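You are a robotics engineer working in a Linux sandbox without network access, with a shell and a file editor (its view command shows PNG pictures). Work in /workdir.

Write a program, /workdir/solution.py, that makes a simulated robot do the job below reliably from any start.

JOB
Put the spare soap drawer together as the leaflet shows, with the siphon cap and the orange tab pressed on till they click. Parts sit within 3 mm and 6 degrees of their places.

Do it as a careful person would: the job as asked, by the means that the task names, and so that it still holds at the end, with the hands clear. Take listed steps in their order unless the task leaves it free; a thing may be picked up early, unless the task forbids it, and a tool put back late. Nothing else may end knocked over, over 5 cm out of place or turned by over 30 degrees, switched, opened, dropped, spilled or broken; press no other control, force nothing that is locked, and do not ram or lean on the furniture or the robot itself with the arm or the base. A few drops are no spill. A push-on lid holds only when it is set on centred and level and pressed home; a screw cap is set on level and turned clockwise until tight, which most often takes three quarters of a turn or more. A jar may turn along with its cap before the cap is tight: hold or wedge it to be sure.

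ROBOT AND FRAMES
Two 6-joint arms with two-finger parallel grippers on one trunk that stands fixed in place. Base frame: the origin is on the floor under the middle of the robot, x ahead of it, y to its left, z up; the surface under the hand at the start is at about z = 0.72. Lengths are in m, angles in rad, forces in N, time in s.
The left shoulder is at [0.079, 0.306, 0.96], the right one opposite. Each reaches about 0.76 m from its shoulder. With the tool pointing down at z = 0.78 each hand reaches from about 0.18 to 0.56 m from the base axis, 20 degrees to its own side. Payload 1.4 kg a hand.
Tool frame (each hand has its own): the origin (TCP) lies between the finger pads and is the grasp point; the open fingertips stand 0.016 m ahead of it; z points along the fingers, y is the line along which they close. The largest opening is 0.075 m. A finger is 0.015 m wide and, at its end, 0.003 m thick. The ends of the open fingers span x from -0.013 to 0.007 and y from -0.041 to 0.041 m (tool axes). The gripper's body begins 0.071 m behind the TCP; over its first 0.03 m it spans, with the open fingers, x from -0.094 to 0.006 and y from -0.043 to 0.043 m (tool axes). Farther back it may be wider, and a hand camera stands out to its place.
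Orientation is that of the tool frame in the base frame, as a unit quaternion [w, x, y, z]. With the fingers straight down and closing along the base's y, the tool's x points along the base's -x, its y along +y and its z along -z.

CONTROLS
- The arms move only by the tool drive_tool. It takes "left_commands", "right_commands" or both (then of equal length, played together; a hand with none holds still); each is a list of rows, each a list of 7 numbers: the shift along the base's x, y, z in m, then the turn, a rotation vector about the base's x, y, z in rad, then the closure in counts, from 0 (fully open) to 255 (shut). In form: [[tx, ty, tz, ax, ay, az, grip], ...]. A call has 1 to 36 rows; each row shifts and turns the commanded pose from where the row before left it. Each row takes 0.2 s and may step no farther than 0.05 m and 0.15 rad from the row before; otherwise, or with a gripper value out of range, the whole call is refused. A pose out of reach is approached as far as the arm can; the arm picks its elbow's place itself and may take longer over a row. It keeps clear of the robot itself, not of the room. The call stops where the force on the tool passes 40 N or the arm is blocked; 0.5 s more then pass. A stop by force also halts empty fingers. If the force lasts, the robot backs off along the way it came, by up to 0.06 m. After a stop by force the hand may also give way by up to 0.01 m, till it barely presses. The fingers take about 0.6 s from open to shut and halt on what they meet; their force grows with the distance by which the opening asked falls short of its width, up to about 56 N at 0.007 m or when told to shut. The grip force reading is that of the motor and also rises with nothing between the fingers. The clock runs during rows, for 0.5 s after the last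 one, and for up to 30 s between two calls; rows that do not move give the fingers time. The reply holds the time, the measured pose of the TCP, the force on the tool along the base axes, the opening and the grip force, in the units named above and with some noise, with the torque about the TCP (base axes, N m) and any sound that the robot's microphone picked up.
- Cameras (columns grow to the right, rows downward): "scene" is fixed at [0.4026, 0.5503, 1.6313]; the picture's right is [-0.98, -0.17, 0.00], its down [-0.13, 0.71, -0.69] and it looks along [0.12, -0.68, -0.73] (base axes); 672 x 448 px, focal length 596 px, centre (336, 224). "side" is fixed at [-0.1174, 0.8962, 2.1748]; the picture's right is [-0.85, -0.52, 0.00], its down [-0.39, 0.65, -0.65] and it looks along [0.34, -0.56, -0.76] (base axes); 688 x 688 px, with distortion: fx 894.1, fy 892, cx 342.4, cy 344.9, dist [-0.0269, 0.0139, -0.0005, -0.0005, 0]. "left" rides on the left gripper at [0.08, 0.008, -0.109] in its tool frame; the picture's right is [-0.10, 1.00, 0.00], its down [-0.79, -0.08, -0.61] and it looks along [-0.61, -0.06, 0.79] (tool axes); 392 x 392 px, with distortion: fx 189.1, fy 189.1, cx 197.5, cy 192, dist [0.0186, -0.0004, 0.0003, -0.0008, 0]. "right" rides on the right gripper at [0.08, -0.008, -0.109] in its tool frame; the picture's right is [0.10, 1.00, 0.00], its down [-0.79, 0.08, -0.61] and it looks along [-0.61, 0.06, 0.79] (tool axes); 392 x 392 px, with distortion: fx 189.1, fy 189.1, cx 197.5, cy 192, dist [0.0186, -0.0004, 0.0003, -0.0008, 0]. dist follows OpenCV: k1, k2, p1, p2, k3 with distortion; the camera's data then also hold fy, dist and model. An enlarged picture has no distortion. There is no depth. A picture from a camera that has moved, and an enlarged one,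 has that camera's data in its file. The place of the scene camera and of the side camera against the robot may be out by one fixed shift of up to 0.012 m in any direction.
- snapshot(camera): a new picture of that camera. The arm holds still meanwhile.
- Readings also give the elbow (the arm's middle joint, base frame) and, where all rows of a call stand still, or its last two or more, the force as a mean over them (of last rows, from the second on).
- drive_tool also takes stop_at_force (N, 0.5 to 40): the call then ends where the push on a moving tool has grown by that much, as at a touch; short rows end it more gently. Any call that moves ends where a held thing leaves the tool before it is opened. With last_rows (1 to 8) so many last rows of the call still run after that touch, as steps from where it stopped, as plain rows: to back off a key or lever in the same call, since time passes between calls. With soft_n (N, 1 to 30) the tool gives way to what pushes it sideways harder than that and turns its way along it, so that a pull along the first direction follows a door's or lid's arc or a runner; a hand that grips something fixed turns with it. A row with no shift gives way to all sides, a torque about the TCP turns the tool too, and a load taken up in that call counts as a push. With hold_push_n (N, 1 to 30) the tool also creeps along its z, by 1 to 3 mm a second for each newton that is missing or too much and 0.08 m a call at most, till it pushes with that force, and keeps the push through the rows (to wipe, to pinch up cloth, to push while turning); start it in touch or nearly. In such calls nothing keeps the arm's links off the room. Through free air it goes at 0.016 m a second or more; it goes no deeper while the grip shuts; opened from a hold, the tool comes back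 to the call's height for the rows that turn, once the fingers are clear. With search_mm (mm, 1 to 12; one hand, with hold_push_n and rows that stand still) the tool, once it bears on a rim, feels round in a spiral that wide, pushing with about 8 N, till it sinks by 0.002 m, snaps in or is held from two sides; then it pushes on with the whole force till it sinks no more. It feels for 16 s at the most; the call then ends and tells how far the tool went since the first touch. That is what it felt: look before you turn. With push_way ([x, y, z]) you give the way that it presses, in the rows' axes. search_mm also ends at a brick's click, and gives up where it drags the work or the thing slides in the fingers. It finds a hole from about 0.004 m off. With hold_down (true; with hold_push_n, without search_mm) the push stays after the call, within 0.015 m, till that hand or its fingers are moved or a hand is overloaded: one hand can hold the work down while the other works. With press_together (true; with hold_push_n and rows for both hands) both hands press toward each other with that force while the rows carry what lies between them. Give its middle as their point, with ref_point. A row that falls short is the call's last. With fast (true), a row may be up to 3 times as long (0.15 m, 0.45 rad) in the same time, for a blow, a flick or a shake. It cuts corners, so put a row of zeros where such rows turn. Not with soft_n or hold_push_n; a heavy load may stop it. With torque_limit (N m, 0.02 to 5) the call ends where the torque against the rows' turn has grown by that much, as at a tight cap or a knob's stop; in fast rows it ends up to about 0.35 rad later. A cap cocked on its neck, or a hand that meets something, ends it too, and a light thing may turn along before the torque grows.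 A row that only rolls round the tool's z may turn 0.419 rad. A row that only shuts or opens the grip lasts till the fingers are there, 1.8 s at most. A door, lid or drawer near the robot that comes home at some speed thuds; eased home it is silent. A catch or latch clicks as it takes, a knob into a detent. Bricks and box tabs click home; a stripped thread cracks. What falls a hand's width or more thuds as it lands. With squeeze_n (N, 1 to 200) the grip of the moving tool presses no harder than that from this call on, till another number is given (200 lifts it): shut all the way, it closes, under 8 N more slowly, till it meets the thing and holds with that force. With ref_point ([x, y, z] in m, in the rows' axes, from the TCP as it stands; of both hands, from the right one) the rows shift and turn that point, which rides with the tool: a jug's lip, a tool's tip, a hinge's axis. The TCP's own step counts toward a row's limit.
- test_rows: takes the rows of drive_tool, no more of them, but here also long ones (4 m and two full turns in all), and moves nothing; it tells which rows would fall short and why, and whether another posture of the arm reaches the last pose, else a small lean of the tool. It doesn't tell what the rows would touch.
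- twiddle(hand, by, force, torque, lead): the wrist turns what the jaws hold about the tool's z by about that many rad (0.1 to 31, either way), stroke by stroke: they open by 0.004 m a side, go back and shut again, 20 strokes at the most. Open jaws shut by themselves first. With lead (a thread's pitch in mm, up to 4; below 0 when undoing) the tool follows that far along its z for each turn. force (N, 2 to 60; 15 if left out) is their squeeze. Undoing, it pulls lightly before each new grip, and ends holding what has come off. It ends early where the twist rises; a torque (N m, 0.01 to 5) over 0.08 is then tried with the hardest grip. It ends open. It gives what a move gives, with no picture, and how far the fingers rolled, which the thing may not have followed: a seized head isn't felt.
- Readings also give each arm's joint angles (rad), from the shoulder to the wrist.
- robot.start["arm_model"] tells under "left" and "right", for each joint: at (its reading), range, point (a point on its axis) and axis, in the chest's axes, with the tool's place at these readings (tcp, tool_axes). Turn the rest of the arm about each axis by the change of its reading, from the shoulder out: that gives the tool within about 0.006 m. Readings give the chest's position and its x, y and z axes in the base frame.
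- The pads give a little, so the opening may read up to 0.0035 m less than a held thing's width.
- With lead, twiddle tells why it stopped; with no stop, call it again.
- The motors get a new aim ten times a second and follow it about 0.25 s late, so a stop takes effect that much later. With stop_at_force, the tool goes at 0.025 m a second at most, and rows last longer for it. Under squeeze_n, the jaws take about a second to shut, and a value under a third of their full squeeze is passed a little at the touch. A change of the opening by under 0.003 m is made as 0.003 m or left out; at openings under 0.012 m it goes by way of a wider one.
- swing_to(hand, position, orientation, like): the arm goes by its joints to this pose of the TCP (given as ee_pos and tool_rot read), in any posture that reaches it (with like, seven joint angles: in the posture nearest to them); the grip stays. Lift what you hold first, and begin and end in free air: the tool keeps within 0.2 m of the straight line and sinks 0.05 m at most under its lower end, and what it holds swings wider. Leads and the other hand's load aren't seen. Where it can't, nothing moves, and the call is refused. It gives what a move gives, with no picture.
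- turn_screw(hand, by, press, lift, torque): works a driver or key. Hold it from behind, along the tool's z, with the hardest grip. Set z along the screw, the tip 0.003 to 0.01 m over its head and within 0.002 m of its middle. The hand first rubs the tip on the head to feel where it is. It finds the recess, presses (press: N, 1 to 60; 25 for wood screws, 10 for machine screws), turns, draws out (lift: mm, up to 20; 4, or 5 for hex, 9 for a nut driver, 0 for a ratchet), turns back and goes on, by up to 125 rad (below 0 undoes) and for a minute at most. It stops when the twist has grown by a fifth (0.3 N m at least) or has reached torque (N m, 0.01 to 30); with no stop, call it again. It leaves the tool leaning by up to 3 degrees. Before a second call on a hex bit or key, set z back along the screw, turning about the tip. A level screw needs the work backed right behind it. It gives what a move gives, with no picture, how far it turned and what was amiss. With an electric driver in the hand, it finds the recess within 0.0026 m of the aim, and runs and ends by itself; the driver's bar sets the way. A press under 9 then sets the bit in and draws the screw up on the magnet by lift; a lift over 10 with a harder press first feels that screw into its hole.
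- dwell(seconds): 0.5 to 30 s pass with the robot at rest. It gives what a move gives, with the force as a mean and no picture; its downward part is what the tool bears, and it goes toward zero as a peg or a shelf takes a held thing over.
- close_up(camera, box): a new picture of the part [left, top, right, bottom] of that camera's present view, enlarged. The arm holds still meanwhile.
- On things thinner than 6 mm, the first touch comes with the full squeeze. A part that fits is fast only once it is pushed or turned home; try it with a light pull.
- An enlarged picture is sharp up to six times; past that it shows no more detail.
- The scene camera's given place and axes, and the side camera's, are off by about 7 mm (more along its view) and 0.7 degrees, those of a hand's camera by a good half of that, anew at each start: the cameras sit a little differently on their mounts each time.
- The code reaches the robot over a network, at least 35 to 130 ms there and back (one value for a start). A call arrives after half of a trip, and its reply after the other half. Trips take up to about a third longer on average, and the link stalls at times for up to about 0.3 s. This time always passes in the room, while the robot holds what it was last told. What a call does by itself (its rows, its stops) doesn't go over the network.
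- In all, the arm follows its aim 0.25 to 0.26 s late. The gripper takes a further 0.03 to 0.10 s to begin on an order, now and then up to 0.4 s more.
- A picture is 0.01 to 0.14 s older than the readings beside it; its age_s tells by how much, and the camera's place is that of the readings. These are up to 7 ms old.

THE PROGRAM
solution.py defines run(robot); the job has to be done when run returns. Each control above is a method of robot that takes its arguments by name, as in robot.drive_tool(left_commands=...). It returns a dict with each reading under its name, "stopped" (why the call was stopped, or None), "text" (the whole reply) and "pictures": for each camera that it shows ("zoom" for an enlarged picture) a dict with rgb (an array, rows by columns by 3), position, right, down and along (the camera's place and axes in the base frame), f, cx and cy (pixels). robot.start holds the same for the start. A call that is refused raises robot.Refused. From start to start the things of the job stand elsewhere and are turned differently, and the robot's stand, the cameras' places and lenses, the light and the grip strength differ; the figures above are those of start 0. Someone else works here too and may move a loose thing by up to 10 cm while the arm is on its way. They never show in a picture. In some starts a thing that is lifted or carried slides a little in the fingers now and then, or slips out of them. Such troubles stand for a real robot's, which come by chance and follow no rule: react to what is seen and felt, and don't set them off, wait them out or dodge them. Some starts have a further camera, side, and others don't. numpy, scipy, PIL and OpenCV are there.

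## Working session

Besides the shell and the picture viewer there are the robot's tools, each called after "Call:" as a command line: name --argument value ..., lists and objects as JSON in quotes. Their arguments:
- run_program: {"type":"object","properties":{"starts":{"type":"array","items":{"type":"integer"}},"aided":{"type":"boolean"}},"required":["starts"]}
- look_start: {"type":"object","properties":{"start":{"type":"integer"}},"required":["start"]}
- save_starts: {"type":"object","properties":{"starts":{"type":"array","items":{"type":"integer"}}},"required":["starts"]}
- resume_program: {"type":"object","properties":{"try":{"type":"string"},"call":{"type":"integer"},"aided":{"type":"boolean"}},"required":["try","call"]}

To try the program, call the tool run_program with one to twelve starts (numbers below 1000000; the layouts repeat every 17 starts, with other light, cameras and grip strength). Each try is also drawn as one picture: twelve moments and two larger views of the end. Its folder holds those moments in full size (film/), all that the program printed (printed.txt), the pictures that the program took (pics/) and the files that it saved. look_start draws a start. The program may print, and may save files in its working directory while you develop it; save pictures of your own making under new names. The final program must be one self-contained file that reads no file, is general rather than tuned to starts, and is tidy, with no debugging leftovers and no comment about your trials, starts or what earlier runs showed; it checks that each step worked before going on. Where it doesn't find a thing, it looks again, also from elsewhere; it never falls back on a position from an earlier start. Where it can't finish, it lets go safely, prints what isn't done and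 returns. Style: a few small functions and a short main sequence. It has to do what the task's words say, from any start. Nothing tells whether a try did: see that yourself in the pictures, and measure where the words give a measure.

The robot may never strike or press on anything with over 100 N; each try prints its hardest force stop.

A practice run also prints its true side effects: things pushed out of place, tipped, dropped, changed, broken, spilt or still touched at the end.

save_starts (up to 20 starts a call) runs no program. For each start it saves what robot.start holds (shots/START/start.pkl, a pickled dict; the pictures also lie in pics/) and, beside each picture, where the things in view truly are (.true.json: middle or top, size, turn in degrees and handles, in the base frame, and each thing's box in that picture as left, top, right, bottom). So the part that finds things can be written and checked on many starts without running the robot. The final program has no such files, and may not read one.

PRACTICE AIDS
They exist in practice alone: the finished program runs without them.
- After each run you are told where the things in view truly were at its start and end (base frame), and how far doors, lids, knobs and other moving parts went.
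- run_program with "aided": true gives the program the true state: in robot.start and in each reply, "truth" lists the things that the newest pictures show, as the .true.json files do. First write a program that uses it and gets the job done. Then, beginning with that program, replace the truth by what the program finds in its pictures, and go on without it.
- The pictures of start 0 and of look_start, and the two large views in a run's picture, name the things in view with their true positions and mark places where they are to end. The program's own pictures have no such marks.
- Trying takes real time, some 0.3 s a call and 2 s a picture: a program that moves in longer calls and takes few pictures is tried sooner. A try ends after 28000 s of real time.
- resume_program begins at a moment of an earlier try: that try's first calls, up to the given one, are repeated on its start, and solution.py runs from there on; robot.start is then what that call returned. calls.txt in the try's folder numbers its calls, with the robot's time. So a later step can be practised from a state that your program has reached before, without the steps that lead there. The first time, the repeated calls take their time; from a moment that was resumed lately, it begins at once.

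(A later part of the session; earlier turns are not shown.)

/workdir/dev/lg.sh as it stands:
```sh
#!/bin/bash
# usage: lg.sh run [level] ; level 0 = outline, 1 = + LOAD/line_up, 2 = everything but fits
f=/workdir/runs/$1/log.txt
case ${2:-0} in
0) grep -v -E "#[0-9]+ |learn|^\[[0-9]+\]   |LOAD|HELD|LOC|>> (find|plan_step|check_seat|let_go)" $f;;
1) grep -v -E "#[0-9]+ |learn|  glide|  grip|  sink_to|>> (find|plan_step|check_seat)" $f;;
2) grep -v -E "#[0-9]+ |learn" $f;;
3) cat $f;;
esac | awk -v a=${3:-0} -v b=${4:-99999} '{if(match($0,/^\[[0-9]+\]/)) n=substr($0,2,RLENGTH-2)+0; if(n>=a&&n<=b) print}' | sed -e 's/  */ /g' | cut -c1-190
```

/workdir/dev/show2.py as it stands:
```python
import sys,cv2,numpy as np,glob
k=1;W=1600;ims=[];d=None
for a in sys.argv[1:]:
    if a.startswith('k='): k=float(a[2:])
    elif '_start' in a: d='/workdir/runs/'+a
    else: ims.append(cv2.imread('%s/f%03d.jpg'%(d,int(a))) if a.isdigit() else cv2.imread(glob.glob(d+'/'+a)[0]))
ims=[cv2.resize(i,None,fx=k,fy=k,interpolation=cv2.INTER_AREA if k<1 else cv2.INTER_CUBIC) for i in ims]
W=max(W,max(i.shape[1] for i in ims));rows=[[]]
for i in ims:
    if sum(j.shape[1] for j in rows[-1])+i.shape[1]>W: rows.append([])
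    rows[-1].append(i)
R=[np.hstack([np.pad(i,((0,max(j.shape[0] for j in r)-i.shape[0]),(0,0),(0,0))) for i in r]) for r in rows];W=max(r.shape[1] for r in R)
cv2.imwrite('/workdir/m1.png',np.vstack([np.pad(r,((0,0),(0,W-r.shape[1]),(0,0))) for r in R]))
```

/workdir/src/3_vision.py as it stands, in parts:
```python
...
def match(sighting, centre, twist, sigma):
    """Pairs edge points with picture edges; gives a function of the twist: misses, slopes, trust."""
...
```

```bash
cd /workdir && cat src/2_shapes.py && cat src/3_vision.py
```

```text
# ---------------------------------------------------------------- shapes

Solid = namedtuple("Solid", "edges planes corners")
SAMPLE_STEP = 2.0


def edge(start, end, face_a, face_b, radius=0.0):
    """Samples of an edge, each: point, direction, normals of its two faces, rounding radius."""
    count = max(1, int(norm(end - start) / SAMPLE_STEP + 0.37))
    points = start + np.outer((np.arange(count) + 0.5) / count, end - start)
    return np.c_[points, np.tile(np.r_[unit(end - start), face_a, face_b, radius], (count, 1))]


def frustum(low, high, radius=0.0, ends=(True, True)):
    """The solid between two level rectangles, each given as (z, x0, x1, y0, y1)."""
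    inset = radius * np.array([[1, 1, -1, 1, -1], [-1, 1, -1, 1, -1]])
    lo, hi = (np.array([[r[i], r[j], r[0]] for i, j in ((2, 4), (1, 4), (1, 3), (2, 3))])
              for r in np.array([low, high], float) + inset)
    sides = unit(np.cross(np.roll(lo, -1, 0) - lo, hi - lo))
    edges = [edge(lo[i], hi[i], sides[i], sides[i - 1], radius) for i in range(4)]
    for ring, face, wanted in zip((lo, hi), (-Z, Z), ends):
        edges += [edge(ring[i], ring[(i + 1) % 4], sides[i], face, radius) for i in range(4) if wanted]
    normals, corners = np.vstack([sides, sides, Z, -Z]), np.vstack([lo, hi])
    planes = np.c_[normals, (corners @ normals.T).max(0) + 0.7 * radius]
    return Solid(np.vstack(edges), planes, corners + radius * np.sign(corners - corners.mean(0)))


def box(x0, x1, y0, y1, z0, z1, radius=0.0):
    return frustum((z0, x0, x1, y0, y1), (z1, x0, x1, y0, y1), radius)


def block(width, depth, z0, z1, radius=0.0, x=0.0, y=0.0):
    return box(x - width / 2, x + width / 2, y - depth / 2, y + depth / 2, z0, z1, radius)


def wedge(width, depth, z0, z1, flare, x=0.0, y=0.0, ends=(True, True)):
    """A block whose lower end is smaller by flare = (in x, in y) on each side."""
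    top = np.array([z1, x - width / 2, x + width / 2, y - depth / 2, y + depth / 2])
    return frustum(top + [z0 - z1, flare[0], -flare[0], flare[1], -flare[1]], top, ends=ends)


def tub(width, depth, z0, z1, wall):
    x, y = (width - wall) / 2, (depth - wall) / 2
    return ([block(wall, depth, z0, z1, x=side * x) for side in (-1, 1)]
            + [block(width - 2 * wall, wall, z0, z1, y=side * y) for side in (-1, 1)])


def rod(radius, z0, z1, x=0.0, y=0.0, rounding=0.0, bore=0.0):
    """An upright cylinder, with a rounded top and a bore from below if asked."""
    angles = np.arange(24) * np.pi / 12
    out, one = np.c_[np.cos(angles), np.sin(angles), 0 * angles], np.ones((24, 1))
    foot, head = np.array([x, y, z0], float), np.array([x, y, z1 - rounding], float)
    edges = [edge(foot, head, a, b, radius) for a in (X, -X) for b in (Y, -Y)]
    rings = [(foot, radius, -Z, 1, 0), (head, radius - rounding, Z, 1, rounding)]
    for centre, size, face, side, soft in rings + [(foot, bore, -Z, -1, 0)] * (bore > 0):
        edges.append(np.c_[centre + size * out, np.cross(Z, out), one * face, side * out, one * soft])
    normals = np.vstack([out[::3], Z, -Z])
    limits = np.r_[out[::3] @ foot + 0.9 * radius, z1 - 0.3 * rounding, -z0]
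    corners = np.vstack([foot + radius * out[::3], head + rounding * Z + radius * out[::3]])
    return Solid(np.vstack(edges), np.c_[normals, limits], corners)


class Shape:
    """A union of convex solids that knows which of its edges show from where."""

    def __init__(self, solids, colour="plain"):
        self.solids, self.colour = solids, colour
        self.planes = np.array([solid.planes for solid in solids])
        self.corners = np.vstack([solid.corners for solid in solids])
        self.middle = (self.corners.min(0) + self.corners.max(0)) / 2
        self.size = norm(np.ptp(self.corners, axis=0))
        edges = np.vstack([solid.edges[~self.buried(solid.edges, k)] for k, solid in enumerate(solids)])
        self.points, self.ways, self.face_a, self.face_b, self.radii = np.split(edges, [3, 6, 9, 12], 1)

    def buried(self, edges, owner):
        """Which edge samples vanish in a joint with another solid."""
        others = np.delete(self.planes, owner, 0)
        a, b = edges[:, 6:9], edges[:, 9:12]
        surface = edges[:, :3] + 0.75 * edges[:, 12:] * (a + b)
        probes = np.array([surface + 0.05 * way for way in (a - b, b - a, a + b)])
        return (np.einsum("pnk,sfk->pnsf", probes, others[..., :3]) < others[..., 3]).all(3).any((0, 2))

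    def hides(self, points, eye):
        at_points = np.tensordot(points, self.planes[..., :3], (1, 2)) - self.planes[..., 3]
        fall = at_points - (self.planes[..., :3] @ eye - self.planes[..., 3]) + 1e-9
        crossing = at_points / fall
        enter, leave = np.where(fall > 0, crossing, 0).max(2), np.where(fall < 0, crossing, 1).min(2)
        return (enter.clip(0) < leave.clip(None, 1)).any(1)

    def outline(self, eye, stride=1):
        """Visible edge points, their directions, and points on the surface just inside them."""
        points, ways, a, b, radii = (v[::stride] for v in (self.points, self.ways, self.face_a,
                                                           self.face_b, self.radii))
        sight, sine = unit(eye - points), radii / norm(eye - points, axis=1, keepdims=True)
        out = unit(np.cross(ways, sight))
        out *= np.where((out * (a + b)).sum(1, keepdims=True) < 0, -1, 1)
        facing_a, facing_b = (a * sight).sum(1), (b * sight).sum(1)
        points = points + radii * (out * np.sqrt(1 - sine.clip(0, 1) ** 2) + sine * sight)
        shown = np.where(radii[:, 0] > 0, facing_a * facing_b < 0, np.maximum(facing_a, facing_b) > 0.03)
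        shown[shown] = ~self.hides((points + 0.2 * (a + b))[shown], eye)
        return points[shown], ways[shown], (points - 2.5 * out)[shown]


def body_solids():
    walls = [(-80, -77, -75, 95), (77, 80, -75, 95), (-77, 77, 92, 95), (-22, -18.5, -75, 92),
             (31.5, 35, -75, 92), (-18.5, 31.5, 16, 92), (35, 77, 38, 41), (-80, 80, -95, -89.3),
             (-80, 80, -80.7, -75), (-80, -56.3, -89.3, -80.7), (-43.7, 43.7, -89.3, -80.7),
             (56.3, 80, -89.3, -80.7)]
    ribs = [block(4, 3, 3, 48, x=x, y=y) for x in (-75, -24) for y in (16.15, 23.85)]
    stub = wedge(8, 14, 50, 58, (-1.25, -1.25), 6.5, 62)
    return [box(*wall, 0.7, 50) for wall in walls] + ribs + [stub, box(-77, 77, -75, 92, 0.7, 3.8)]


def gate_solids():
    return [wedge(53.6, 4, 0, 3, (1.2, 1.2), ends=(True, False)), block(53.6, 4, 3, 47), block(26, 12, 47, 61, 2)]


def sieve_solids():
    return tub(40.8, 49.8, 2.4, 44, 2.3) + [wedge(40.8, 49.8, 0, 2.4, (2.4, 2.4)),
                                            block(36.2, 6, 2.4, 50), block(24, 12, 50, 63, 2)]


def cup_solids():
    return tub(48.8, 89.8, 1.8, 56, 2.8) + [wedge(48.8, 89.8, 0, 1.8, (1.8, 1.8)),
                                            rod(4, 6, 36, y=16, rounding=1.5), rod(7.6, 1.8, 6, y=16)]


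def cap_solids():
    return [rod(8, 0, 41, rounding=2, bore=4.3)]


def grid_solids():
    bars = [block(width, 90, 5.4, 9, x=x) for width, x in ((7, -21), (15, 0), (7, 21))]
    spans = ((-45, -34.5), (-29.5, -24.5), (-19.5, 19.5), (24.5, 29.5), (34.5, 45))
    webs = [box(x - 5, x + 5, y0, y1, 5.4, 9) for x in (-12.5, 12.5) for y0, y1 in spans]
    return bars + webs + [block(12, 32, 7, 22, 2), wedge(42, 83, 0, 5.4, (1, 1))]


def tab_solids():
    return [block(28, 38, 0, 9), block(28, 38, 7, 14, 1.5)]


def panel_solids():
    pegs = [block(12, 8, 30, 48.5, x=x, y=10.6) for x in (-50, 50)]
    tips = [wedge(12, 8, 27, 30, (1.3, 1.3), x, 10.6, (True, False)) for x in (-50, 50)]
    return [box(-90, 90, -14, 0, 0, 68, 3), box(-70, 70, 0, 19.6, 48.5, 53.7)] + pegs + tips


FINGER = np.array([(-55, -95, 6.6, 3.4, 25.1), (-40, -54.8, 6.1, 2.7, 19.5),
                   (-11.7, -28.7, 6.3, 0.7, 7.3), (15.2, -6, 5.6, 0, 3)])


@lru_cache(64)
def fingers(opening):
    """Both fingers in the tool frame. FINGER lists cross sections: z, x0, x1, inner y, outer y."""
    one = FINGER + [0, 0, 0, opening / 2, opening / 2]
    other = one[:, [0, 1, 2, 4, 3]] * [1, 1, 1, -1, -1]
    return Shape([frustum(f[k], f[k + 1], ends=(False, k == 2)) for f in (one, other) for k in range(3)])
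# ---------------------------------------------------------------- pictures

class View:
    """A picture, its camera's pose in the world, and the (shape, pose) pairs that may hide things."""

    def __init__(self, picture, pose, screens=(), scale=1.0):
        self.picture, self.pose, self.screens = picture, pose, list(screens)
        rgb = cv2.resize(picture["rgb"].astype(np.float32), None, fx=scale, fy=scale,
                         interpolation=cv2.INTER_AREA)
        self.image = cv2.GaussianBlur(rgb + 12, (0, 0), 0.7)
        self.size = np.array(self.image.shape[1::-1])
        self.focal = scale * np.array([picture["f"], picture.get("fy", picture["f"])])
        self.centre = scale * np.array([picture["cx"], picture["cy"]])
        self.lens = picture.get("dist", np.zeros(5))
        self.maps = {}

    def scaled(self, scale):
        return View(self.picture, self.pose, self.screens, min(1.0, scale))

    def project(self, points):
        local = moved(inv(self.pose), np.atleast_2d(points))
        x, y = (local[:, :2] / local[:, 2:].clip(1)).clip(-2, 2).T
        k1, k2, p1, p2, k3 = self.lens
        r2 = x * x + y * y
        radial = 1 + r2 * (k1 + r2 * (k2 + r2 * k3))
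        return self.centre + self.focal * np.c_[x * radial + 2 * p1 * x * y + p2 * (r2 + 2 * x * x),
                                                y * radial + 2 * p2 * x * y + p1 * (r2 + 2 * y * y)]

    def shows(self, points, margin=4):
        pixels = self.project(points)
        return ((pixels > margin) & (pixels < self.size - margin)).all(1)

    def zoom_at(self, point):
        """Pixels per mm at a point."""
        return self.focal[0] / max(100.0, moved(inv(self.pose), point)[2])

    def clear(self, points, shape):
        """Which points are in the picture and not hidden by any other shape."""
        free = self.shows(points)
        for screen, pose in self.screens:
            if screen is not shape:
                back = inv(pose)
                free[free] = ~screen.hides(moved(back, points[free]), moved(back, self.pose[:3, 3]))
        return free

    def edges_near(self, pixels, normals, sigma):
        """Offset along each normal to the likeliest edge, and that edge's contrast."""
        steps = np.arange(-int(2.5 * sigma) - 2, int(2.5 * sigma) + 2.01, 0.5)
        line = pixels[:, None] + steps[:, None] * normals[:, None] - 0.5
        along = normals[:, None, ::-1] * [-1, 1]
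        profile = np.mean([cv2.remap(self.image, (line + k * along).astype(np.float32), None,
                                     cv2.INTER_LINEAR, borderMode=cv2.BORDER_REPLICATE)
                           for k in range(-2, 3)], 0)
        rise = profile[:, 2:] - profile[:, :-2]
        slope = np.sqrt(rise.mean(2) ** 2 + 9 * rise.var(2))
        before, here, after = slope[:, :-2], slope[:, 1:-1], slope[:, 2:]
        contrast = here / profile[:, 2:-2].mean(2) * ((here > before) & (here >= after))
        best = (np.sqrt(contrast) * np.exp(-0.5 * (steps[2:-2] / sigma) ** 2)).argmax(1)
        pick = np.arange(len(pixels)), best
        fine = (before - after)[pick] / ((before - 2 * here + after)[pick] - 1e-9)
        return steps[2:-2][best] + 0.25 * fine.clip(-1, 1), contrast[pick]

    def edge_maps(self):
        """Edge strength for eight directions."""
        if "edges" not in self.maps:
            log = cv2.GaussianBlur(np.log(self.image), (0, 0), 0.6)
            dx, dy = cv2.Sobel(log, -1, 1, 0) / 8, cv2.Sobel(log, -1, 0, 1) / 8
            slopes = np.array([norm(dx * np.cos(a) + dy * np.sin(a), axis=2)
                               for a in np.arange(8) * np.pi / 8], np.float32)
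            pure = (slopes - 1.5 * np.roll(slopes, 4, 0)).clip(0)
            self.maps["edges"] = np.array([cv2.GaussianBlur(m / (m + 0.04), (0, 0), 1.0) for m in pure])
        return self.maps["edges"]


def reported_pose(picture):
    return frame(1000 * np.array(picture["position"]), picture["right"], picture["down"], picture["along"])


def seen_edges(view, shape, pose):
    """The shape's edge points that the view should show, and their normals in the picture."""
    points, ways, _ = shape.outline(moved(inv(pose), view.pose[:3, 3]))
    spots = moved(pose, points)
    run = view.project(moved(pose, points + ways)) - view.project(spots)
    keep = view.clear(spots, shape) & (norm(run, axis=1) > 0.25 * view.zoom_at(moved(pose, shape.middle)))
    return points[keep], unit(run[keep, ::-1] * [1, -1])


Fit = namedtuple("Fit", "pose score count")
Sighting = namedtuple("Sighting", "view shape pose sign", defaults=[1])


def twisted(centre, twist):
    """The motion that a twist about a frame's origin and axes stands for."""
    return centre @ nudged(np.eye(4), twist) @ inv(centre)


def adjust(sightings, centre, spread, reach, motion=np.eye(4)):
    """Finds the motion that pulls the shapes' edges onto those in the pictures, from up to twice `reach` off.

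    Shapes with a sign of -1 move the other way; `spread` tells how large the twist about `centre` may well be.
    """
    stiffness, found = np.diag(1 / np.square(spread)), Fit(motion, 0.0, 0)
    twist = gap(np.eye(4), inv(centre) @ motion @ centre)
    for sigma in np.r_[np.geomspace(reach, 0.3, 3 + int(2 * np.log2(reach / 0.3))), 0.3]:
        matches = [m for m in (match(sighting, centre, twist, sigma) for sighting in sightings) if m]
        for _ in range(3 * bool(matches)):
            miss, slopes, trust = map(np.concatenate, zip(*(m(twist) for m in matches)))
            pull = slopes.T * 0.3 * trust / (1 + 4 * miss ** 2)
            twist = twist - np.linalg.solve(pull @ slopes + stiffness, pull @ miss + stiffness @ twist)
            found = Fit(twisted(centre, twist), np.mean(trust * (abs(miss) < 1)), len(miss))
    return found


def match(sighting, centre, twist, sigma):
    """Pairs edge points with picture edges; gives a function of the twist: misses, slopes, trust."""
    view, shape, start, sign = sighting
    pose = twisted(centre, sign * twist) @ start
    points, normals = seen_edges(view, shape, pose)
    if len(points) < 8:
        return None
    sigma = max(1.0, sigma * view.zoom_at(moved(pose, shape.middle)))
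    pixels = view.project(moved(pose, points))
    offsets, contrast = view.edges_near(pixels, normals, sigma)

    def misses(trial):
        motion = twisted(centre, sign * trial)
        spots = moved(motion @ start, points)
        at = [((view.project(spots + step) - pixels) * normals).sum(1) for step in (0, *centre[:3, :3].T / 100)]
        push = 100 * (np.transpose(at[1:]) - at[0][:, None])
        slopes = np.c_[push, np.cross((spots - (motion @ centre)[:3, 3]) @ centre[:3, :3], push)]
        return (at[0] - offsets) / sigma, sign * slopes / sigma, contrast / (contrast + 0.02)
    return misses


def fit(shape, pose, views, reach, spread):
    """The pose nearby in which the shape best suits the views."""
    found = adjust([Sighting(view, shape, pose) for view in views], shift(*moved(pose, shape.middle)), spread, reach)
    return found._replace(pose=found.pose @ pose)


def crispness(view, shape, pose):
    """How much more contrast than mere grain lies right under the shape's edges."""
    points, normals = seen_edges(view, shape, pose)
    offsets, contrast = view.edges_near(view.project(moved(pose, points)), normals, 1.5)
    return np.sum(contrast.clip(0, 0.2) * (abs(offsets) < 1.5) - 0.04)


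def slide(view, shape, pose, radius, way, by_colour=False):
    """Slides the outline over the picture: "level", "across" the sight or "round" the camera; gives score and pose."""
    eye, middle = view.pose[:3, 3], moved(pose, shape.middle)
    points, ways, inner = shape.outline(moved(inv(pose), eye), len(shape.points) // 300 + 1)
    reach = int(radius * view.zoom_at(middle)) + 1
    pixels = view.project(moved(pose, points))
    run = view.project(moved(pose, points + ways)) - pixels
    bins = np.round(np.arctan2(run[:, 0], -run[:, 1]) * 8 / np.pi).astype(int) % 8
    scores = windows(view, "edges", bins, pixels, reach)
    if by_colour:
        scores = scores * windows(view, shape, 0, view.project(moved(pose, inner[::3])), reach)
    row, column = np.unravel_index(scores.argmax(), scores.shape)
    place, target = middle, view.project(middle)[0] + [column - reach, row - reach]
    plane = AXES[:2] if way == "level" and unit(eye - middle)[2] > 0.3 else view.pose[:3, :2].T
    for _ in range(3):
        here, *beside = view.project([place, *(place + plane)])
        place = place + np.linalg.lstsq(np.transpose(beside - here), target - here)[0] @ plane
    swing = twisted(shift(*eye), np.r_[0, 0, 0, np.cross(unit(middle - eye), unit(place - eye))])
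    return scores.max(), (swing if way == "round" else shift(*(place - middle))) @ pose


def windows(view, kind, layers, pixels, reach):
    """The mean of the square neighbourhoods of the given pixels in the maps of "edges" or of a shape's colour."""
    rim = 64 * (reach // 32 + 1)
    if (kind, rim) not in view.maps:
        maps = view.edge_maps() if kind == "edges" else colour_map(view, kind)[None]
        view.maps[kind, rim] = np.pad(maps, ((0, 0), (rim, rim), (rim, rim)))
    x, y = (pixels.clip(-reach - 1, view.size + reach) + rim - reach).astype(int).T
    return sliding_window_view(view.maps[kind, rim], (2 * reach + 1,) * 2, (1, 2))[layers, y, x].mean(0)


def ranked(trials):
    return sorted(trials, key=lambda trial: -trial[0])


def evidence(found):
    return found.count * (found.score - 0.45)


def spun(shape, pose, angle):
    """The pose turned about the most upright of the shape's own axes, through its middle."""
    axis = AXES[abs(pose[2, :3]).argmax()]
    return pose @ shift(*shape.middle) @ turn(axis, angle) @ shift(*-shape.middle)


def refine(shape, pose, views, spread):
    """Fits from the pose and from a wall's thickness beside it, since parallel edges look alike."""
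    best = fit(shape, pose, views, 2.0, spread)
    for _ in range(3 * (best.score < 0.82)):
        starts = [shift(*step) @ best.pose for step in 2.5 * np.vstack([AXES, -AXES])]
        rival = max((fit(shape, start, views, 1.2, spread) for start in starts), key=evidence)
        if rival.score < best.score + 0.02:
            break
        best = rival
    return best


def search(shape, guesses, views, radius, spread, way="level", tries=4):
    """Slides each guess over the first view, fits the most promising to all views and gives the best."""
    first, likeliest = views[0], guesses[len(guesses) // 2]
    coarse = first.scaled(0.9 / first.zoom_at(moved(likeliest, shape.middle)))
    trials = ranked(slide(coarse, shape, guess, radius, way) for guess in guesses)
    starts = [likeliest] + [pose for _, pose in trials[:tries]]
    best = max((fit(shape, pose, views, np.clip(shape.size / 50, 2.0, 4.5), spread) for pose in starts), key=evidence)
    return refine(shape, best.pose, views, spread)


def along_sight(view, shape, pose, depths, rolls=(0,)):
    """The pose at other depths along the line of sight and rolled about it."""
    middle = moved(pose, shape.middle)
    sight = unit(middle - view.pose[:3, 3])
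    return [shift(*(middle + depth * sight)) @ turn(sight, roll * DEG) @ shift(*-middle) @ pose
            for depth in depths for roll in rolls]


TINTS = {"blue": (-0.33, 0.43, 0.36), "teal": (-0.52, -0.04, 0.36),
         "orange": (0.55, -0.64, 0.36), "plain": (0.01, -0.02, 0.22)}


def colour_map(view, shape):
    """How well each pixel fits a shape's tint (log red/green, log blue/green, tolerance); known things count less."""
    red, green, blue = np.log(view.image).transpose(2, 0, 1)
    u, v, tolerance = TINTS[shape.colour]
    distance = np.hypot((red - green).clip(-0.6, 0.6) - u, (blue - green).clip(-0.7, 0.55) - v)
    unknown, weight = np.ones_like(distance), 0.4 if shape.colour == "plain" else 0.2
    alike = [(other, pose) for other, pose in view.screens if other.colour == shape.colour and other is not shape]
    for corners in (moved(pose, solid.corners) for other, pose in alike for solid in other.solids):
        if moved(inv(view.pose), corners)[:, 2].min() > 5:
            cv2.fillConvexPoly(unknown, cv2.convexHull(view.project(corners).astype(np.int32)), weight)
    return unknown * np.exp(-(distance / tolerance) ** 4)
```

```bash
cd /workdir && cat src/6_world.py; dev/lg.sh 042_start405 0 330 1000 | cut -c1-150 | head -120
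```

```text
# ---------------------------------------------------------------- the work place

TABLE, BOARD = box(-700, 700, -265, 400, -150, -9), block(840, 340, -9, 0, y=-60)
WALL = box(550, 700, -750, 400, 0, 900)
LEAFLET = [box(-330, 330, 135 + 10 * step, 400, 0, 34 * (step + 1)) for step in range(8)]
ANY_LOOSE_PART = box(-460, 500, -270, 135, 0, 63)
TRUNK = Shape([block(265, 890, 790, 852, x=42), block(56, 56, 852, 1400, x=-55), block(220, 240, 1400, 1640, x=-20)])


class Terrain:
    """A height map of everything that the hands have to stay above."""

    CORNER, CELLS = np.array([-700, -750]), (1100, 1400)

    def __init__(self, groups):
        self.heights, self.grown = np.full(self.CELLS, -150, np.float32), {}
        for solids, pose in groups:
            for solid in solids:
                self.raise_to(moved(pose, solid.corners))

    def raise_to(self, corners):
        cells = np.round(corners[:, :2] - self.CORNER).astype(np.int32)
        low, high = cells.min(0).clip(0), cells.max(0).clip(0) + 1
        patch = self.heights[low[1]:high[1], low[0]:high[0]]
        if patch.size:
            mask = cv2.fillConvexPoly(np.zeros(patch.shape, np.uint8), cv2.convexHull(cells - low), 1) > 0
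            patch[mask] = np.maximum(patch[mask], corners[:, 2].max())

    def under(self, points, margin):
        """The greatest height within a margin round each point."""
        if margin not in self.grown:
            form = cv2.getStructuringElement(cv2.MORPH_ELLIPSE if margin < 9 else cv2.MORPH_RECT, (2 * margin + 1,) * 2)
            self.grown[margin] = cv2.dilate(self.heights, form)
        cells = (points[..., :2] - self.CORNER + 0.5).astype(int).clip(0, np.array(self.CELLS[::-1]) - 1)
        return self.grown[margin][cells[..., 1], cells[..., 0]]

    def clearance(self, poses, points, margin=20):
        """For each pose, how far the lowest of the points stays above the terrain."""
        chunks = (moved(poses[k:k + 500], points) for k in range(0, len(poses) + 1, 500))
        return np.concatenate([(spots[..., 2] - self.under(spots, margin)).min(-1) for spots in chunks])

    def buries(self, points):
        return np.mean(points[:, 2] < self.under(points, 0)) > 0.15

    def bears(self, points):
        """Whether a thing with these points on it would lie on the terrain, neither in it nor over it."""
        return not self.buries(points + 4 * Z) and (points[:, 2] - self.under(points, 5)).min() < 8

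    def hides(self, point, eyes):
        sights = point + np.multiply.outer(np.arange(6, 120, 4), unit(eyes - point))
        return (sights[..., 2] < self.under(sights, 1)).any(0)

    def tightness(self, poses, points, slack):
        """A cost for how near the points come to the terrain, from above and from the side."""
        room = self.clearance(poses, points, 0)
        costs = np.where(room > 1.2 - slack, 3 / room.clip(1.2, 8) ** 1.5, np.inf)
        near = np.flatnonzero(costs < np.inf)
        for margin, cost in ((7, 0.5), (3, 2), (2, 2), (1, 2)):
            near = near[self.clearance(poses[near], points, margin) < -slack]
            costs[near] += cost
        return costs


class Cell:
    """The robot with its cameras, the poses of loose things, and those of fitted parts on the drawer body."""

    def __init__(self, robot):
        self.robot, self.rng = robot, np.random.default_rng(0)
        self.arms = [Arm(robot, name) for name in ("left", "right")]
        self.cameras = {name: reported_pose(picture) for name, picture in robot.start["pictures"].items()
                        if name in ("scene", "side")}
        self.origin, self.poses = np.eye(4), {}
        self.done, self.failed_grasps = {}, []
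        self.known_heading, self.brought, self.mistaken = set(), set(), set()

    def lose(self, part):
        del self.poses[part]
        self.mistaken.add(part)
        raise Trouble(f"the {part.name} is not where it was")

    def things(self, *without):
        fitted = {part: self.poses[BODY] @ pose for part, pose in self.done.items() if BODY in self.poses}
        parts = [(part.shape, pose) for part, pose in {**self.poses, **fitted}.items() if part not in without]
        return [(FIXTURES, np.eye(4))] + parts

    def terrain(self, *without, extra=()):
        things = [(shape.solids, pose) for shape, pose in self.things(*without)]
        room = [TABLE, BOARD, WALL, *LEAFLET, *extra]
        return Terrain([(room, np.eye(4)), (TRUNK.solids, self.origin)] + things)

    def airspace(self):
        """A terrain for long moves: a load is carried low, empty hands stay above wherever parts may be."""
        return self.terrain(extra=[] if any(arm.part for arm in self.arms) else [ANY_LOOSE_PART])

    def goal(self, part):
        return self.poses[BODY] @ self.done.get(part.base, np.eye(4)) @ part.place

    def clicks(self):
        return sum(arm.clicks for arm in self.arms)

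    def camera_pose(self, camera):
        return self.cameras[camera] if camera in self.cameras else self.arms[camera == "right"].camera()

    def view(self, camera, picture):
        loads = [(arm.part.shape, arm.tool() @ arm.held) for arm in self.arms if arm.part]
        links = [link for arm in self.arms for link in arm.links()]
        return View(picture, self.camera_pose(camera), self.things() + loads + links + [(TRUNK, self.origin)])

    def shoot(self, camera, focus=None):
        """A new picture, enlarged round the points in `focus` if there are any."""
        if focus is None:
            return self.robot.snapshot(camera=camera)["pictures"][camera]
        whole = View(self.robot.start["pictures"][camera], self.camera_pose(camera))
        pixels = whole.project(focus).clip(0, whole.size)
        half = whole.size / 2 * (np.ptp(pixels, axis=0) / whole.size).max().clip(1 / 6, 1)
        middle = ((pixels.min(0) + pixels.max(0)) / 2).clip(half, whole.size - half)
        corners = np.r_[middle - half, middle + half].round().astype(int).tolist()
        return self.robot.close_up(camera=camera, box=corners)["pictures"]["zoom"]

    def look(self, camera, focus=None):
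        for _ in range(3):
            picture = self.shoot(camera, focus)
            if camera in self.cameras or not self.arms[camera == "right"].has_crept(picture):
                break
        return self.view(camera, picture)

    def sees(self, camera, shape, pose):
        """The share of the shape that nothing known hides from the camera."""
        return share_seen(self.view(camera, self.robot.start["pictures"][camera]), shape, pose)

    def travel(self, arm, pose):
        """Parks the other arm; takes the tool straight up and over everything, to above the pose."""
        self.park(self.arms[arm.side > 0])
        self.cross(arm, pose)

    def park(self, *arms):
        for arm in arms:
            if abs(arm.joints - PARKED).max() > 0.15:
                self.cross(arm, arm.tool(PARKED))

    def cross(self, arm, pose):
        terrain, hull = self.airspace(), arm.hull()
        start = lifted(arm, terrain, hull, arm.tool())
        if start[2, 3] > arm.tool()[2, 3] + 5:
            arm.glide(start, 12)
        path = eased(arm.joints, arm.solve(lifted(arm, terrain, hull, pose)).clip(LOW, HIGH))
        leans = np.arange(0, 0.6, 0.03)
        room = terrain.clearance(arm.tool(path[:, None] - np.outer(leans, SHOULDER)).reshape(-1, 4, 4), hull)
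        needed = leans[room.reshape(len(path), -1).clip(None, 25).argmax(1)]
        arch = (needed - 0.03 * abs(np.subtract.outer(*[np.arange(len(path))] * 2))).max(1)
        high = path - np.outer(arch, SHOULDER)
        arm.follow(eased(arm.joints, high[0]), high, eased(high[-1], path[-1], 0.04))


def lifted(arm, terrain, hull, tool):
    """The pose raised till the hull is above the terrain, as far as the arm can do that."""
    steps = shift(z=np.arange(0, 130, 5.0)) @ tool
    steps = steps[:1 + np.cumprod(arm.room(steps[1:]) > 0.02).sum()]
    return steps[terrain.clearance(steps, hull).clip(None, 18).argmax()]


def share_seen(view, shape, pose):
    return view.clear(moved(pose, shape.outline(moved(inv(pose), view.pose[:3, 3]), 3)[0]), shape).mean()


def surround(shape, pose, margin):
    """Corners of a box round the shape, with a margin."""
    low, high = shape.corners.min(0) - margin, shape.corners.max(0) + margin
    return moved(pose, box(*np.c_[low, high].ravel()).corners)


# ---------------------------------------------------------------- getting one's bearings

FREE = (20, 20, 20, 0.1, 0.1, 0.3)
BODY_SPOTS = [shift(x, y, BOARD_TOP) @ turn(Z, -90 * DEG) for x in (520, 680) for y in (-240, -80, 80, 240)]


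def body_from(cell, camera, spots):
    """The best fit of the drawer body near these spots in the pictures of a fixed camera."""
    guesses = [spot @ turn(Z, angle) for spot in spots for angle in np.arange(-32, 33, 4) * DEG]
    rough = search(BODY.shape, guesses, [cell.look(camera)], 100, FREE)
    return refine(BODY.shape, rough.pose, [cell.look(camera, surround(BODY.shape, rough.pose, 15))], FREE)


def find_body(cell):
    """Makes the drawer body the world frame and ties the fixed cameras to it; the arms make way for them."""
    found = {}
    for posture in (PARKED, ASIDE):
        waiting = [camera for camera in cell.cameras if camera not in found]
        for arm in cell.arms if waiting else []:
            arm.go(posture)
        for camera in waiting:
            seen = body_from(cell, camera, found.values() or BODY_SPOTS)
            if seen.score > 0.62 and seen.count > 450:
                found[camera] = seen.pose
    if not found:
        raise Trouble("the drawer body is not to be seen")
    cell.cameras = {camera: inv(pose) @ cell.cameras[camera] for camera, pose in found.items()}
    body = next(iter(found.values()))
    cell.origin = inv(shift(*body[:2, 3], BOARD_TOP) @ turn(Z, np.arctan2(body[1, 0], body[0, 0])))
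    cell.poses[BODY] = np.eye(4)
    for arm in cell.arms:
        arm.stand_at(cell.origin)


def viewpoints(cell, arm, point, distances):
    """Tool poses from which the hand camera has the point in its free upper half, sight lines and costs."""
    heading, lean, roll, distance = cell.rng.uniform(
        [-np.pi, 0, -np.pi, distances[0]], [np.pi, 62 * DEG, np.pi, distances[1]], (12000, 4)).T
    sights = shift(*point) @ turn(Z, heading) @ turn(X, np.pi - lean) @ turn(Z, roll) @ shift(z=-distance)
    tools = sights @ turn(X, -22 * DEG) @ inv(arm.mount)
    costs = arm.strain(tools)
    good = np.flatnonzero(costs < 0.6)
    good = good[cell.airspace().clearance(tools[good], arm.hull()) > 35]
    return tools[good], sights[good, :3, 2], costs[good]


def calibrate_mount(cell, arm):
    """Finds how the camera sits on the hand from where its fingers show."""
    shape = fingers(round(arm.opening))
    view = View(cell.shoot(arm.name, surround(shape, arm.tool() @ shift(z=10), -5)), arm.mount)
    guesses = along_sight(view, shape, np.eye(4), range(-18, 19, 2))
    seen = search(shape, guesses, [view], 12, (8, 8, 8, 0.01, 0.01, 0.01), tries=8)
    if seen.score > 0.66:
        arm.mount = inv(seen.pose) @ arm.mount
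    return seen.score > 0.66


def take_bearings(cell, arm):
    """Corrects the arm's kinematics by how the drawer body lies in a picture from its hand."""
    pose = cell.poses[BODY]
    view = cell.look(arm.name, surround(BODY.shape, pose, 25 if arm.sightings else 50))
    guesses = along_sight(view, BODY.shape, pose, range(-30, 31, 10), range(-8, 9, 2))
    seen = search(BODY.shape, guesses, [view], 70, FREE, way="round", tries=5)
    if seen.score > 0.7 and seen.count > 300:
        arm.learn(pose @ inv(seen.pose) @ arm.tool())


def calibrate(cell, arm):
    """Looks at the drawer body from postures as unlike as possible."""
    visited, mounted = [np.array([0, 0, 3, 0, 0, 0])], False
    for _ in range(12):
        tools, sights, costs = viewpoints(cell, arm, BODY.shape.middle, (280, 400))
        joints = arm.solve(tools)
        novelty = norm((joints[:, None] - visited) * [3, 2, 1.5, 1.5, 1.5, 0.7], axis=2).min(1)
        best = np.argmin(costs + 3 * sights[:, 2] - novelty * (1 if arm.sightings else 0.2))
        visited.append(joints[best])
        cell.travel(arm, tools[best])
        mounted = mounted or calibrate_mount(cell, arm)
        if mounted:
            take_bearings(cell, arm)
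        if len(arm.sightings) >= 5:
            return
    raise Trouble(f"the {arm.name} hand's camera does not make out the drawer body")
[330] << check_seat cap MISFIT [-0.2 -1.5 1.8 -0.2 -1. 0.2]
[330] ADV cap t=1559
[332] >> press cap
[349] TEXT ['heard: snap']
[355] << check_seat cap MISFIT [ 0.1 -1. -0.3 -0.1 -0.3 0.3]
[355] ADV grid t=1643
[357] << plan_step right tilt 27 w 12.0 cost 2.1 None q [-0.13 0.95 1.36 0.31 -0.01 0.12]
[357] >> take
[372] >> seat right
[415] << check_seat grid MISFIT [-0.6 0.2 0.6 -0.1 -0.1 -0.1]
[415] ADV tab t=1954
[417] << plan_step right tilt 25 w 28.0 cost 7.8 [ 287.78 -206.63 19. ] q [-0.33 1.08 1.29 1.1 0.18 -0.12]
[417] >> take
[433] >> set_down right
[445] ADV tab t=2067
[447] << plan_step right tilt 39 w 28.0 cost 2.1 None q [-0.67 1.15 1.23 1.13 0.5 -0.82]
[447] >> take
[461] >> seat right
Trying again: the tab does not go in.
[593] ADV tab t=2886
[593] >> set_down right
[608] << plan_step right tilt 47 w 28.0 cost 2.6 None q [-0.08 0.89 1.73 -0.35 -0.26 -0.13]
[608] >> take
[623] >> seat right
[632] CATCHUP [-1.65 0.24 -0.18] [-0.02 0.07 -0.44 0.08 0. -0. ]
[648] << check_seat tab MISFIT [-0.1 0.5 -1. -1.7 -0.7 -0.6]
[648] ADV tab t=3084
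[650] >> press tab
Trying again: the tab is not to be seen at its place.
[679] ADV tab t=3244
[705] << find tab [ 4.5 108.09 16.25] err [ 0.75 32.64 -46.75] 181.6
Trying again: no hand gets the tab to its place.
[705] ADV tab t=3336
[726] << find tab [ -8.03 111.59 12.08] err [-11.78 36.15 -50.92] 129.2
Trying again: no hand gets the tab to its place.
[726] ADV tab t=3419
[747] << find tab [ 3.79 74.07 63.93] err [ 0.04 -1.37 0.93] -0.5
[747] << plan_step right tilt 49 w 28.0 cost 6.7 [ 171.22 -114.62 19. ] q [ 0.3 1.21 0.81 0.26 -0.38 -0.22]
[747] >> take
[775] >> set_down right
[787] ADV tab t=3645
[789] << plan_step right tilt 39 w 28.0 cost 2.0 None q [-0.49 1.25 0.99 1.07 0.59 -1.16]
[789] >> take
[807] >> seat right
Trying again: the tab is not to be seen at its place.
[844] ADV tab t=3874
[859] << find tab [ 4.86 60.14 60.64] err [-1.07 1.58 -1.36] 176.4
[859] << plan_step right tilt 52 w 28.0 cost 11.6 [184.65 -68.54 0. ] q [ 0.34 1.2 0.89 0.17 -0.51 -0.15]
[859] >> take
[872] >> set_down right
[874] TEXT ['stopped in row 6 (right hand): the held thing left the tool; the commanded pose is now the measured one']
[874] SLIP tab [22.03 50.49 93.99]
Trying again: the part slipped out of the fingers.
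[874] ADV tab t=4000
[886] << find tab [24.92 58.22 61.61] err [-0.1 0.33 0.61] -0.0
[886] << plan_step right tilt 53 w 28.0 cost 3.0 None q [ 0.15 1.02 1.29 -0.14 0.06 -0.24]
[886] >> take
[901] >> seat right
[931] << check_seat tab MISFIT [ 0. -0.1 1.6 -0.2 1.1 0.1]
[931] ADV tab t=4237
[933] >> press tab
[952] TEXT ['heard: snap']
[958] CATCHUP [ 1.71 0. -0.21] [ 0.04 -0.1 0.39 -0.02 -0.1 -0. ]
[960] << check_seat tab MISFIT [0.2 0.1 0.5 0.2 0.9 0.3]
[960] ADV panel t=4346
[962] >> check_heading panel
[965] << plan_step left tilt 6 w 14.0 cost 9.6 [-338.72 -158.7 0. ] q [-0.12 1.01 1.03 1.06 0.01 0.39]
[965] >> take
[980] >> set_down left
[992] ADV panel t=4454
[994] << plan_step right tilt 66 w 14.0 cost 3.2 None q [ 0.87 1.08 1.36 -0.5 -0.08 0.05]
[994] >> take
```

```bash
cd /workdir && dev/lg.sh 042_start405 3 440 460 | grep '#' | cut -c1-120; dev/lg.sh 042_start405 3 600 680 | grep '#' | grep tab | cut -c1-120 | head -30
```

```text
[445] #410 sight search tab 0.78 96 [ 3.1 0.3 0.2 -0.5 -0.2 0. ]
[445] #411 sight search tab 0.76 116 [ 2.5 -0.2 0.4 -0.6 -0.2 1.3]
[447] #412 has_left fit body 0.81 2422 [ 0.3 0.1 -0.1 0.1 0. 0.1]
[447] #413 has_left fit panel 0.87 660 [ 0.1 -0. -0.3 0.1 -0.5 -0.1]
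[451] #414 has_left fit body 0.81 2422 [ 0.2 0.1 -0. 0.1 0. 0.1]
[451] #415 has_left fit tab 0.81 287 [-1. 1.9 -0.8 0.1 -0. 0.2]
[451] #416 has_left fit panel 0.87 660 [ 0.1 -0. -0.3 0.1 -0.5 -0.1]
[453] #417 sight search tab 0.77 52 [ 0.7 -0.8 -0.8 0. -0.2 0. ]
[453] #418 sight search tab 0.77 52 [ 0.7 -1.3 -0.8 -0. -0.2 4.2]
[455] #419 sight search tab 0.79 52 [ 0.5 0.1 -0.6 0. 0. -0. ]
[455] #420 sight search tab 0.79 52 [ 0.4 -0.4 -0.6 -0. 0.1 3.9]
[458] #421 sight search tab 0.82 52 [ 0.5 0.6 0.7 0. -0.1 0.1]
[458] #422 sight search tab 0.82 52 [ 0.4 0.1 0.7 -0. -0.1 4.2]
[606] #567 sight search tab 0.70 107 [ 0.2 -1.6 0. -0.6 0.1 0.5]
[606] #568 sight search tab 0.69 107 [ 0.2 -1.6 0. -0.4 0.1 4.6]
[608] #570 has_left fit tab 0.83 191 [ 0.4 0.2 0.5 -0. 0. 0.1]
[612] #573 has_left fit tab 0.86 224 [ 0.4 0.5 0.5 -0. 0.1 -0.2]
[614] #575 sight search tab 0.83 107 [ 0.8 -0.4 -0.1 -0.3 0.1 0. ]
[614] #576 sight search tab 0.83 107 [ 0.8 -0.4 -0.1 -0.3 0.1 4. ]
[616] #577 sight search tab 0.70 107 [-0.3 -0.3 -0.1 -0.2 0.1 0. ]
[616] #578 sight search tab 0.70 107 [-0.3 -0.3 -0.1 -0.2 0.1 4. ]
[620] #579 sight search tab 0.80 56 [-0.8 0.4 -0.3 0.3 -0.1 -0. ]
[620] #580 sight search tab 0.81 53 [-1.8 1.2 -0.4 0.2 0.1 7.8]
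[648] #614 check_seat fit tab 0.47 259 [ 1.1 0.6 -0.9 3.2 -1. -1.3]
[648] #615 check_seat fit tab 0.57 247 [-0.1 0.1 -1. -2.9 -0.3 -0.9]
[679] #630 check_seat fit tab 0.30 223 [-0.8 0.3 -0.5 -0.3 -0.4 1.5]
[679] #631 check_seat fit tab 0.30 282 [-0.6 0.2 -0.2 -0.1 0.7 1.2]
```

```bash
cd /workdir && python3 dev/show2.py 042_start405 410 415 417 575 615 k=0.7
```

```text
(no output)
```

View /workdir/m1.png

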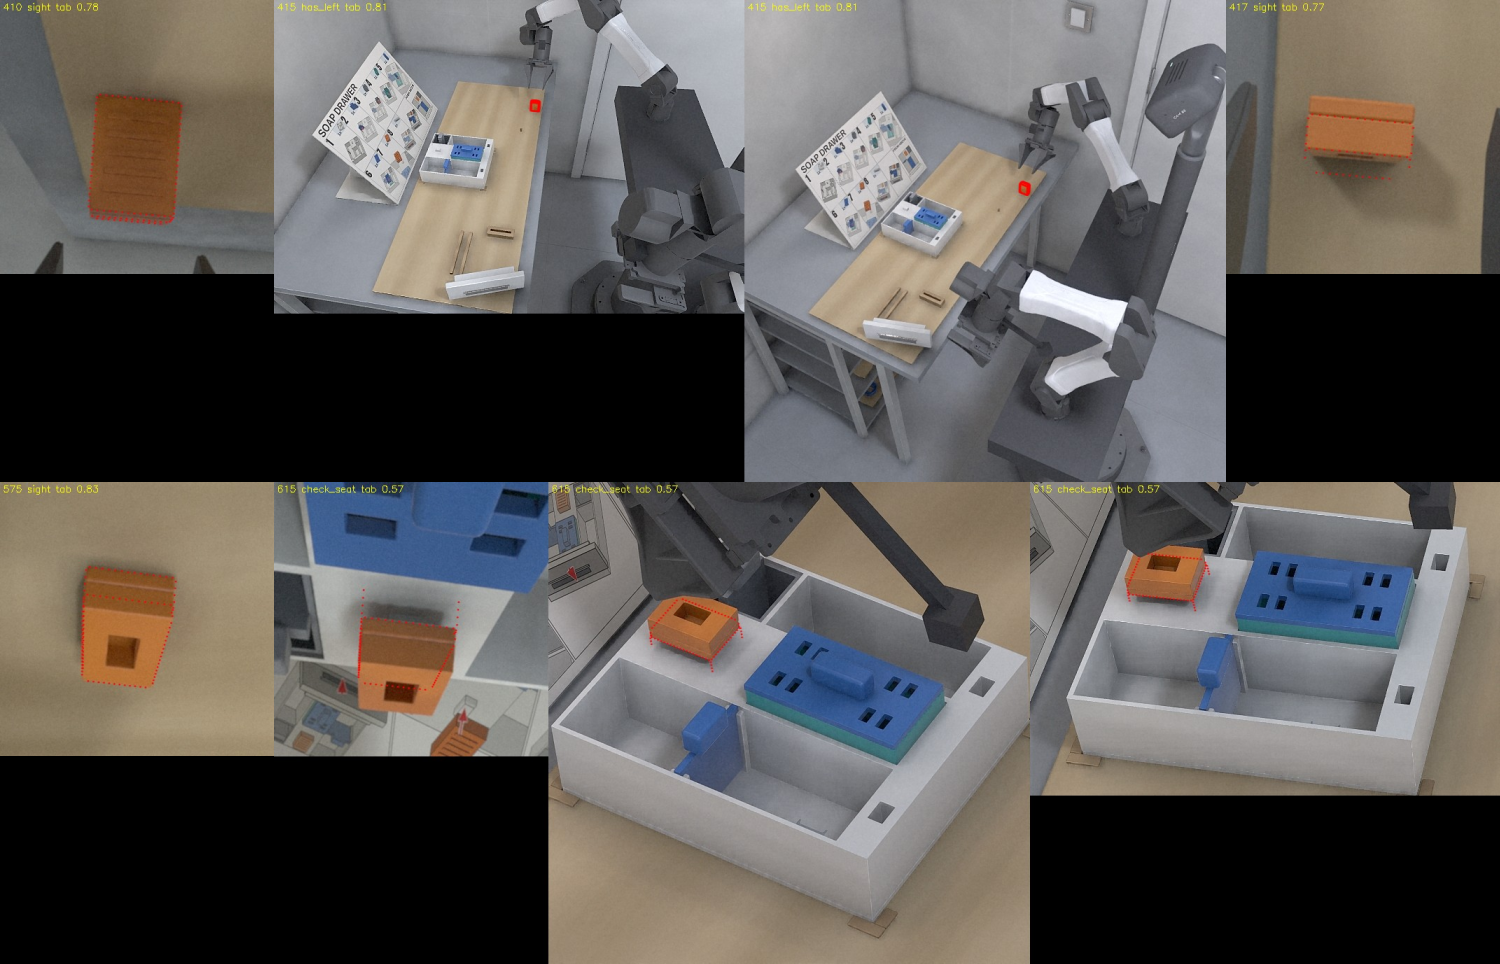

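```bash
cd /workdir && cat dev/ed.py; grep -n "turns\b\|turned_round\|headed_like\|spot(\|spot_from_hands\|known_heading" src/*.py | grep -v "^src/7_find"; sed -n 1,74p src/1_geometry.py; python3 - <<'P'
import glob,re,collections
D=collections.defaultdict(list)
for f in glob.glob('/workdir/runs/04[12]_*/log.txt'):
    best={}
    for l in open(f):
        m=re.match(r'\[(\d+)\] #\d+ check_seat fit (\w+) ([\d.]+) (\d+)',l)
        if m:
            k=(m[1],m[2]);e=int(m[4])*(float(m[3])-.45)
            if k not in best or e>best[k][0]: best[k]=(e,float(m[3]))
    for k,v in best.items(): D[k[1]].append((v[1],f.split('/')[-2][:3]+'_'+f.split('start')[1][:3],k[0]))
for k,v in D.items(): print(k,len(v),sorted(v)[:7])
P
```

```text
def sub(f,a,b,n=1):
    import glob
    f=f if '/' in f else glob.glob('/workdir/src/'+f+'*')[0]
    s=open(f).read();assert s.count(a)>=1,(f,a);assert n==0 or s.count(a)==1,('many',a);open(f,'w').write(s.replace(a,b))
def fn(f,name,new):
    """replace a top-level function or a method by name"""
    import glob,re
    f=f if '/' in f else glob.glob('/workdir/src/'+f+'*')[0]
    L=open(f).read().split('\n');i=[k for k,l in enumerate(L) if re.match(r'\s*def '+name+r'\(',l)];assert len(i)==1,(name,i);i=i[0]
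    ind=len(L[i])-len(L[i].lstrip());j=i+1
    while j<len(L) and (not L[j].strip() or len(L[j])-len(L[j].lstrip())>ind): j+=1
    while not L[j-1].strip(): j-=1
    L[i:j]=new.strip('\n').split('\n');open(f,'w').write('\n'.join(L))
src/4_parts.py:42:    turns: int = 2                  # how many headings are alike
src/4_parts.py:49:        self.symmetries = turn(Z, np.arange(self.turns) * 2 * np.pi / self.turns)
src/4_parts.py:56:    def turned_round(self, pose):
src/4_parts.py:58:        return pose @ shift(*self.shape.middle) @ turn(Y if self.turns > 2 else Z, np.pi) @ shift(*-self.shape.middle)
src/4_parts.py:63:BODY = Part("drawer body", Shape(body_solids()), np.eye(4), rise=0, fall=0, turns=1,
src/4_parts.py:71:CUP = Part("cup", Shape(cup_solids(), "teal"), shift(6.5, -29.5, 3.8), rise=46, fall=27, turns=1,
src/4_parts.py:75:CAP = Part("cap", Shape(cap_solids(), "blue"), shift(0, 16, 8.7), rise=27, fall=18, turns=24,
src/4_parts.py:84:PANEL = Part("panel", Shape(panel_solids()), shift(0, -95.6, 1.5), rise=21.5, fall=6, turns=1,
src/6_world.py:74:        self.known_heading, self.brought, self.mistaken = set(), set(), set()
src/9_work.py:372:    if part.turns != 2 and part not in cell.known_heading:
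src/9_work.py:388:            cell.known_heading.discard(part)
"""Puts the spare soap drawer together: gate, sieve, cup, siphon cap, grid, tab, front panel.

Lengths are in mm and poses are 4x4 matrices. The world frame is that of the drawer body
as first seen: origin under its middle, x to its right, y towards its back, z up.
"""
from collections import namedtuple
from contextlib import suppress
from dataclasses import dataclass
from functools import lru_cache

import cv2
import numpy as np
from numpy.lib.stride_tricks import sliding_window_view
from numpy.linalg import inv, norm
from scipy.optimize import least_squares
from scipy.spatial.transform import Rotation

X, Y, Z = AXES = np.eye(3)
DEG = np.pi / 180
BOARD_TOP = 729.0


class Trouble(Exception):
    """A step did not work out."""


class Stopped(Trouble):
    """The robot ended a move because the arm met something."""


# ---------------------------------------------------------------- poses

def shift(x=0.0, y=0.0, z=0.0):
    place = np.stack(np.broadcast_arrays(x, y, z), -1)
    pose = np.tile(np.eye(4), place.shape[:-1] + (1, 1))
    pose[..., :3, 3] = place
    return pose


def turn(axis, angle):
    pose = np.tile(np.eye(4), np.shape(angle) + (1, 1))
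    vectors = np.reshape(angle, (-1, 1)) * axis
    pose[..., :3, :3] = Rotation.from_rotvec(vectors).as_matrix().reshape(np.shape(angle) + (3, 3))
    return pose


def moved(pose, points):
    """Points given in a frame, seen from outside it; a stack of poses gives a stack of results."""
    result = np.atleast_2d(points) @ np.swapaxes(pose[..., :3, :3], -1, -2) + pose[..., None, :3, 3]
    return result if np.ndim(points) > 1 else result[..., 0, :]


def nudged(pose, twist):
    """The pose shifted by twist[:3] and turned about its own origin by twist[3:]."""
    result = shift(*(pose[:3, 3] + twist[:3]))
    result[:3, :3] = Rotation.from_rotvec(twist[3:]).as_matrix() @ pose[:3, :3]
    return result


def gap(start, end):
    """The twist that nudges start onto end."""
    rotation = Rotation.from_matrix(end[..., :3, :3] @ np.swapaxes(start[..., :3, :3], -1, -2))
    return np.concatenate([end[..., :3, 3] - start[..., :3, 3], rotation.as_rotvec()], -1)


def frame(place, right, down, along):
    u, _, v = np.linalg.svd(np.transpose([right, down, along]))
    pose = shift(*place)
    pose[:3, :3] = u @ v
    return pose


def unit(vectors):
    return vectors / (norm(vectors, axis=-1, keepdims=True) + 1e-12)
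gate 24 [(0.76, '041_405', '112'), (0.79, '042_602', '112'), (0.8, '042_405', '134'), (0.81, '041_406', '110'), (0.81, '042_309', '140'), (0.81, '042_413', '118'), (0.83, '041_408', '111')]
sieve 24 [(0.72, '041_408', '163'), (0.75, '041_403', '143'), (0.77, '042_602', '192'), (0.79, '042_405', '202'), (0.79, '042_415', '296'), (0.8, '041_405', '154'), (0.8, '041_411', '250')]
cup 23 [(0.79, '041_403', '214'), (0.81, '042_403', '231'), (0.82, '042_405', '255'), (0.84, '041_400', '248'), (0.84, '041_405', '218'), (0.84, '041_406', '235'), (0.85, '042_602', '234')]
cap 47 [(0.73, '042_607', '369'), (0.8, '042_411', '289'), (0.84, '041_406', '309'), (0.86, '042_411', '316'), (0.87, '041_403', '479'), (0.87, '042_403', '276'), (0.87, '042_415', '412')]
grid 23 [(0.84, '041_406', '393'), (0.85, '041_403', '569'), (0.85, '042_403', '352'), (0.85, '042_602', '391'), (0.86, '042_415', '466'), (0.87, '041_400', '420'), (0.87, '041_408', '376')]
tab 51 [(0.3, '042_405', '679'), (0.32, '042_405', '687'), (0.45, '042_405', '851'), (0.46, '042_405', '844'), (0.57, '042_405', '648'), (0.73, '042_403', '429'), (0.75, '042_602', '459')]
panel 23 [(0.69, '041_408', '560'), (0.75, '042_411', '476'), (0.75, '042_416', '644'), (0.78, '041_400', '538'), (0.78, '041_409', '723'), (0.78, '042_415', '665'), (0.79, '041_401', '486')]
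```

```bash
cd /workdir && grep -n "ADV" runs/042_start607/log.txt | cut -c1-60 | tail -8
```

```text
274:[222] ADV cup t=1025
323:[255] ADV cup t=1168
429:[324] ADV cap t=1481
511:[369] ADV cap t=1724
547:[404] ADV grid t=1857
644:[463] ADV tab t=2120
803:[595] ADV tab t=2681
835:[625] ADV panel t=2794
```

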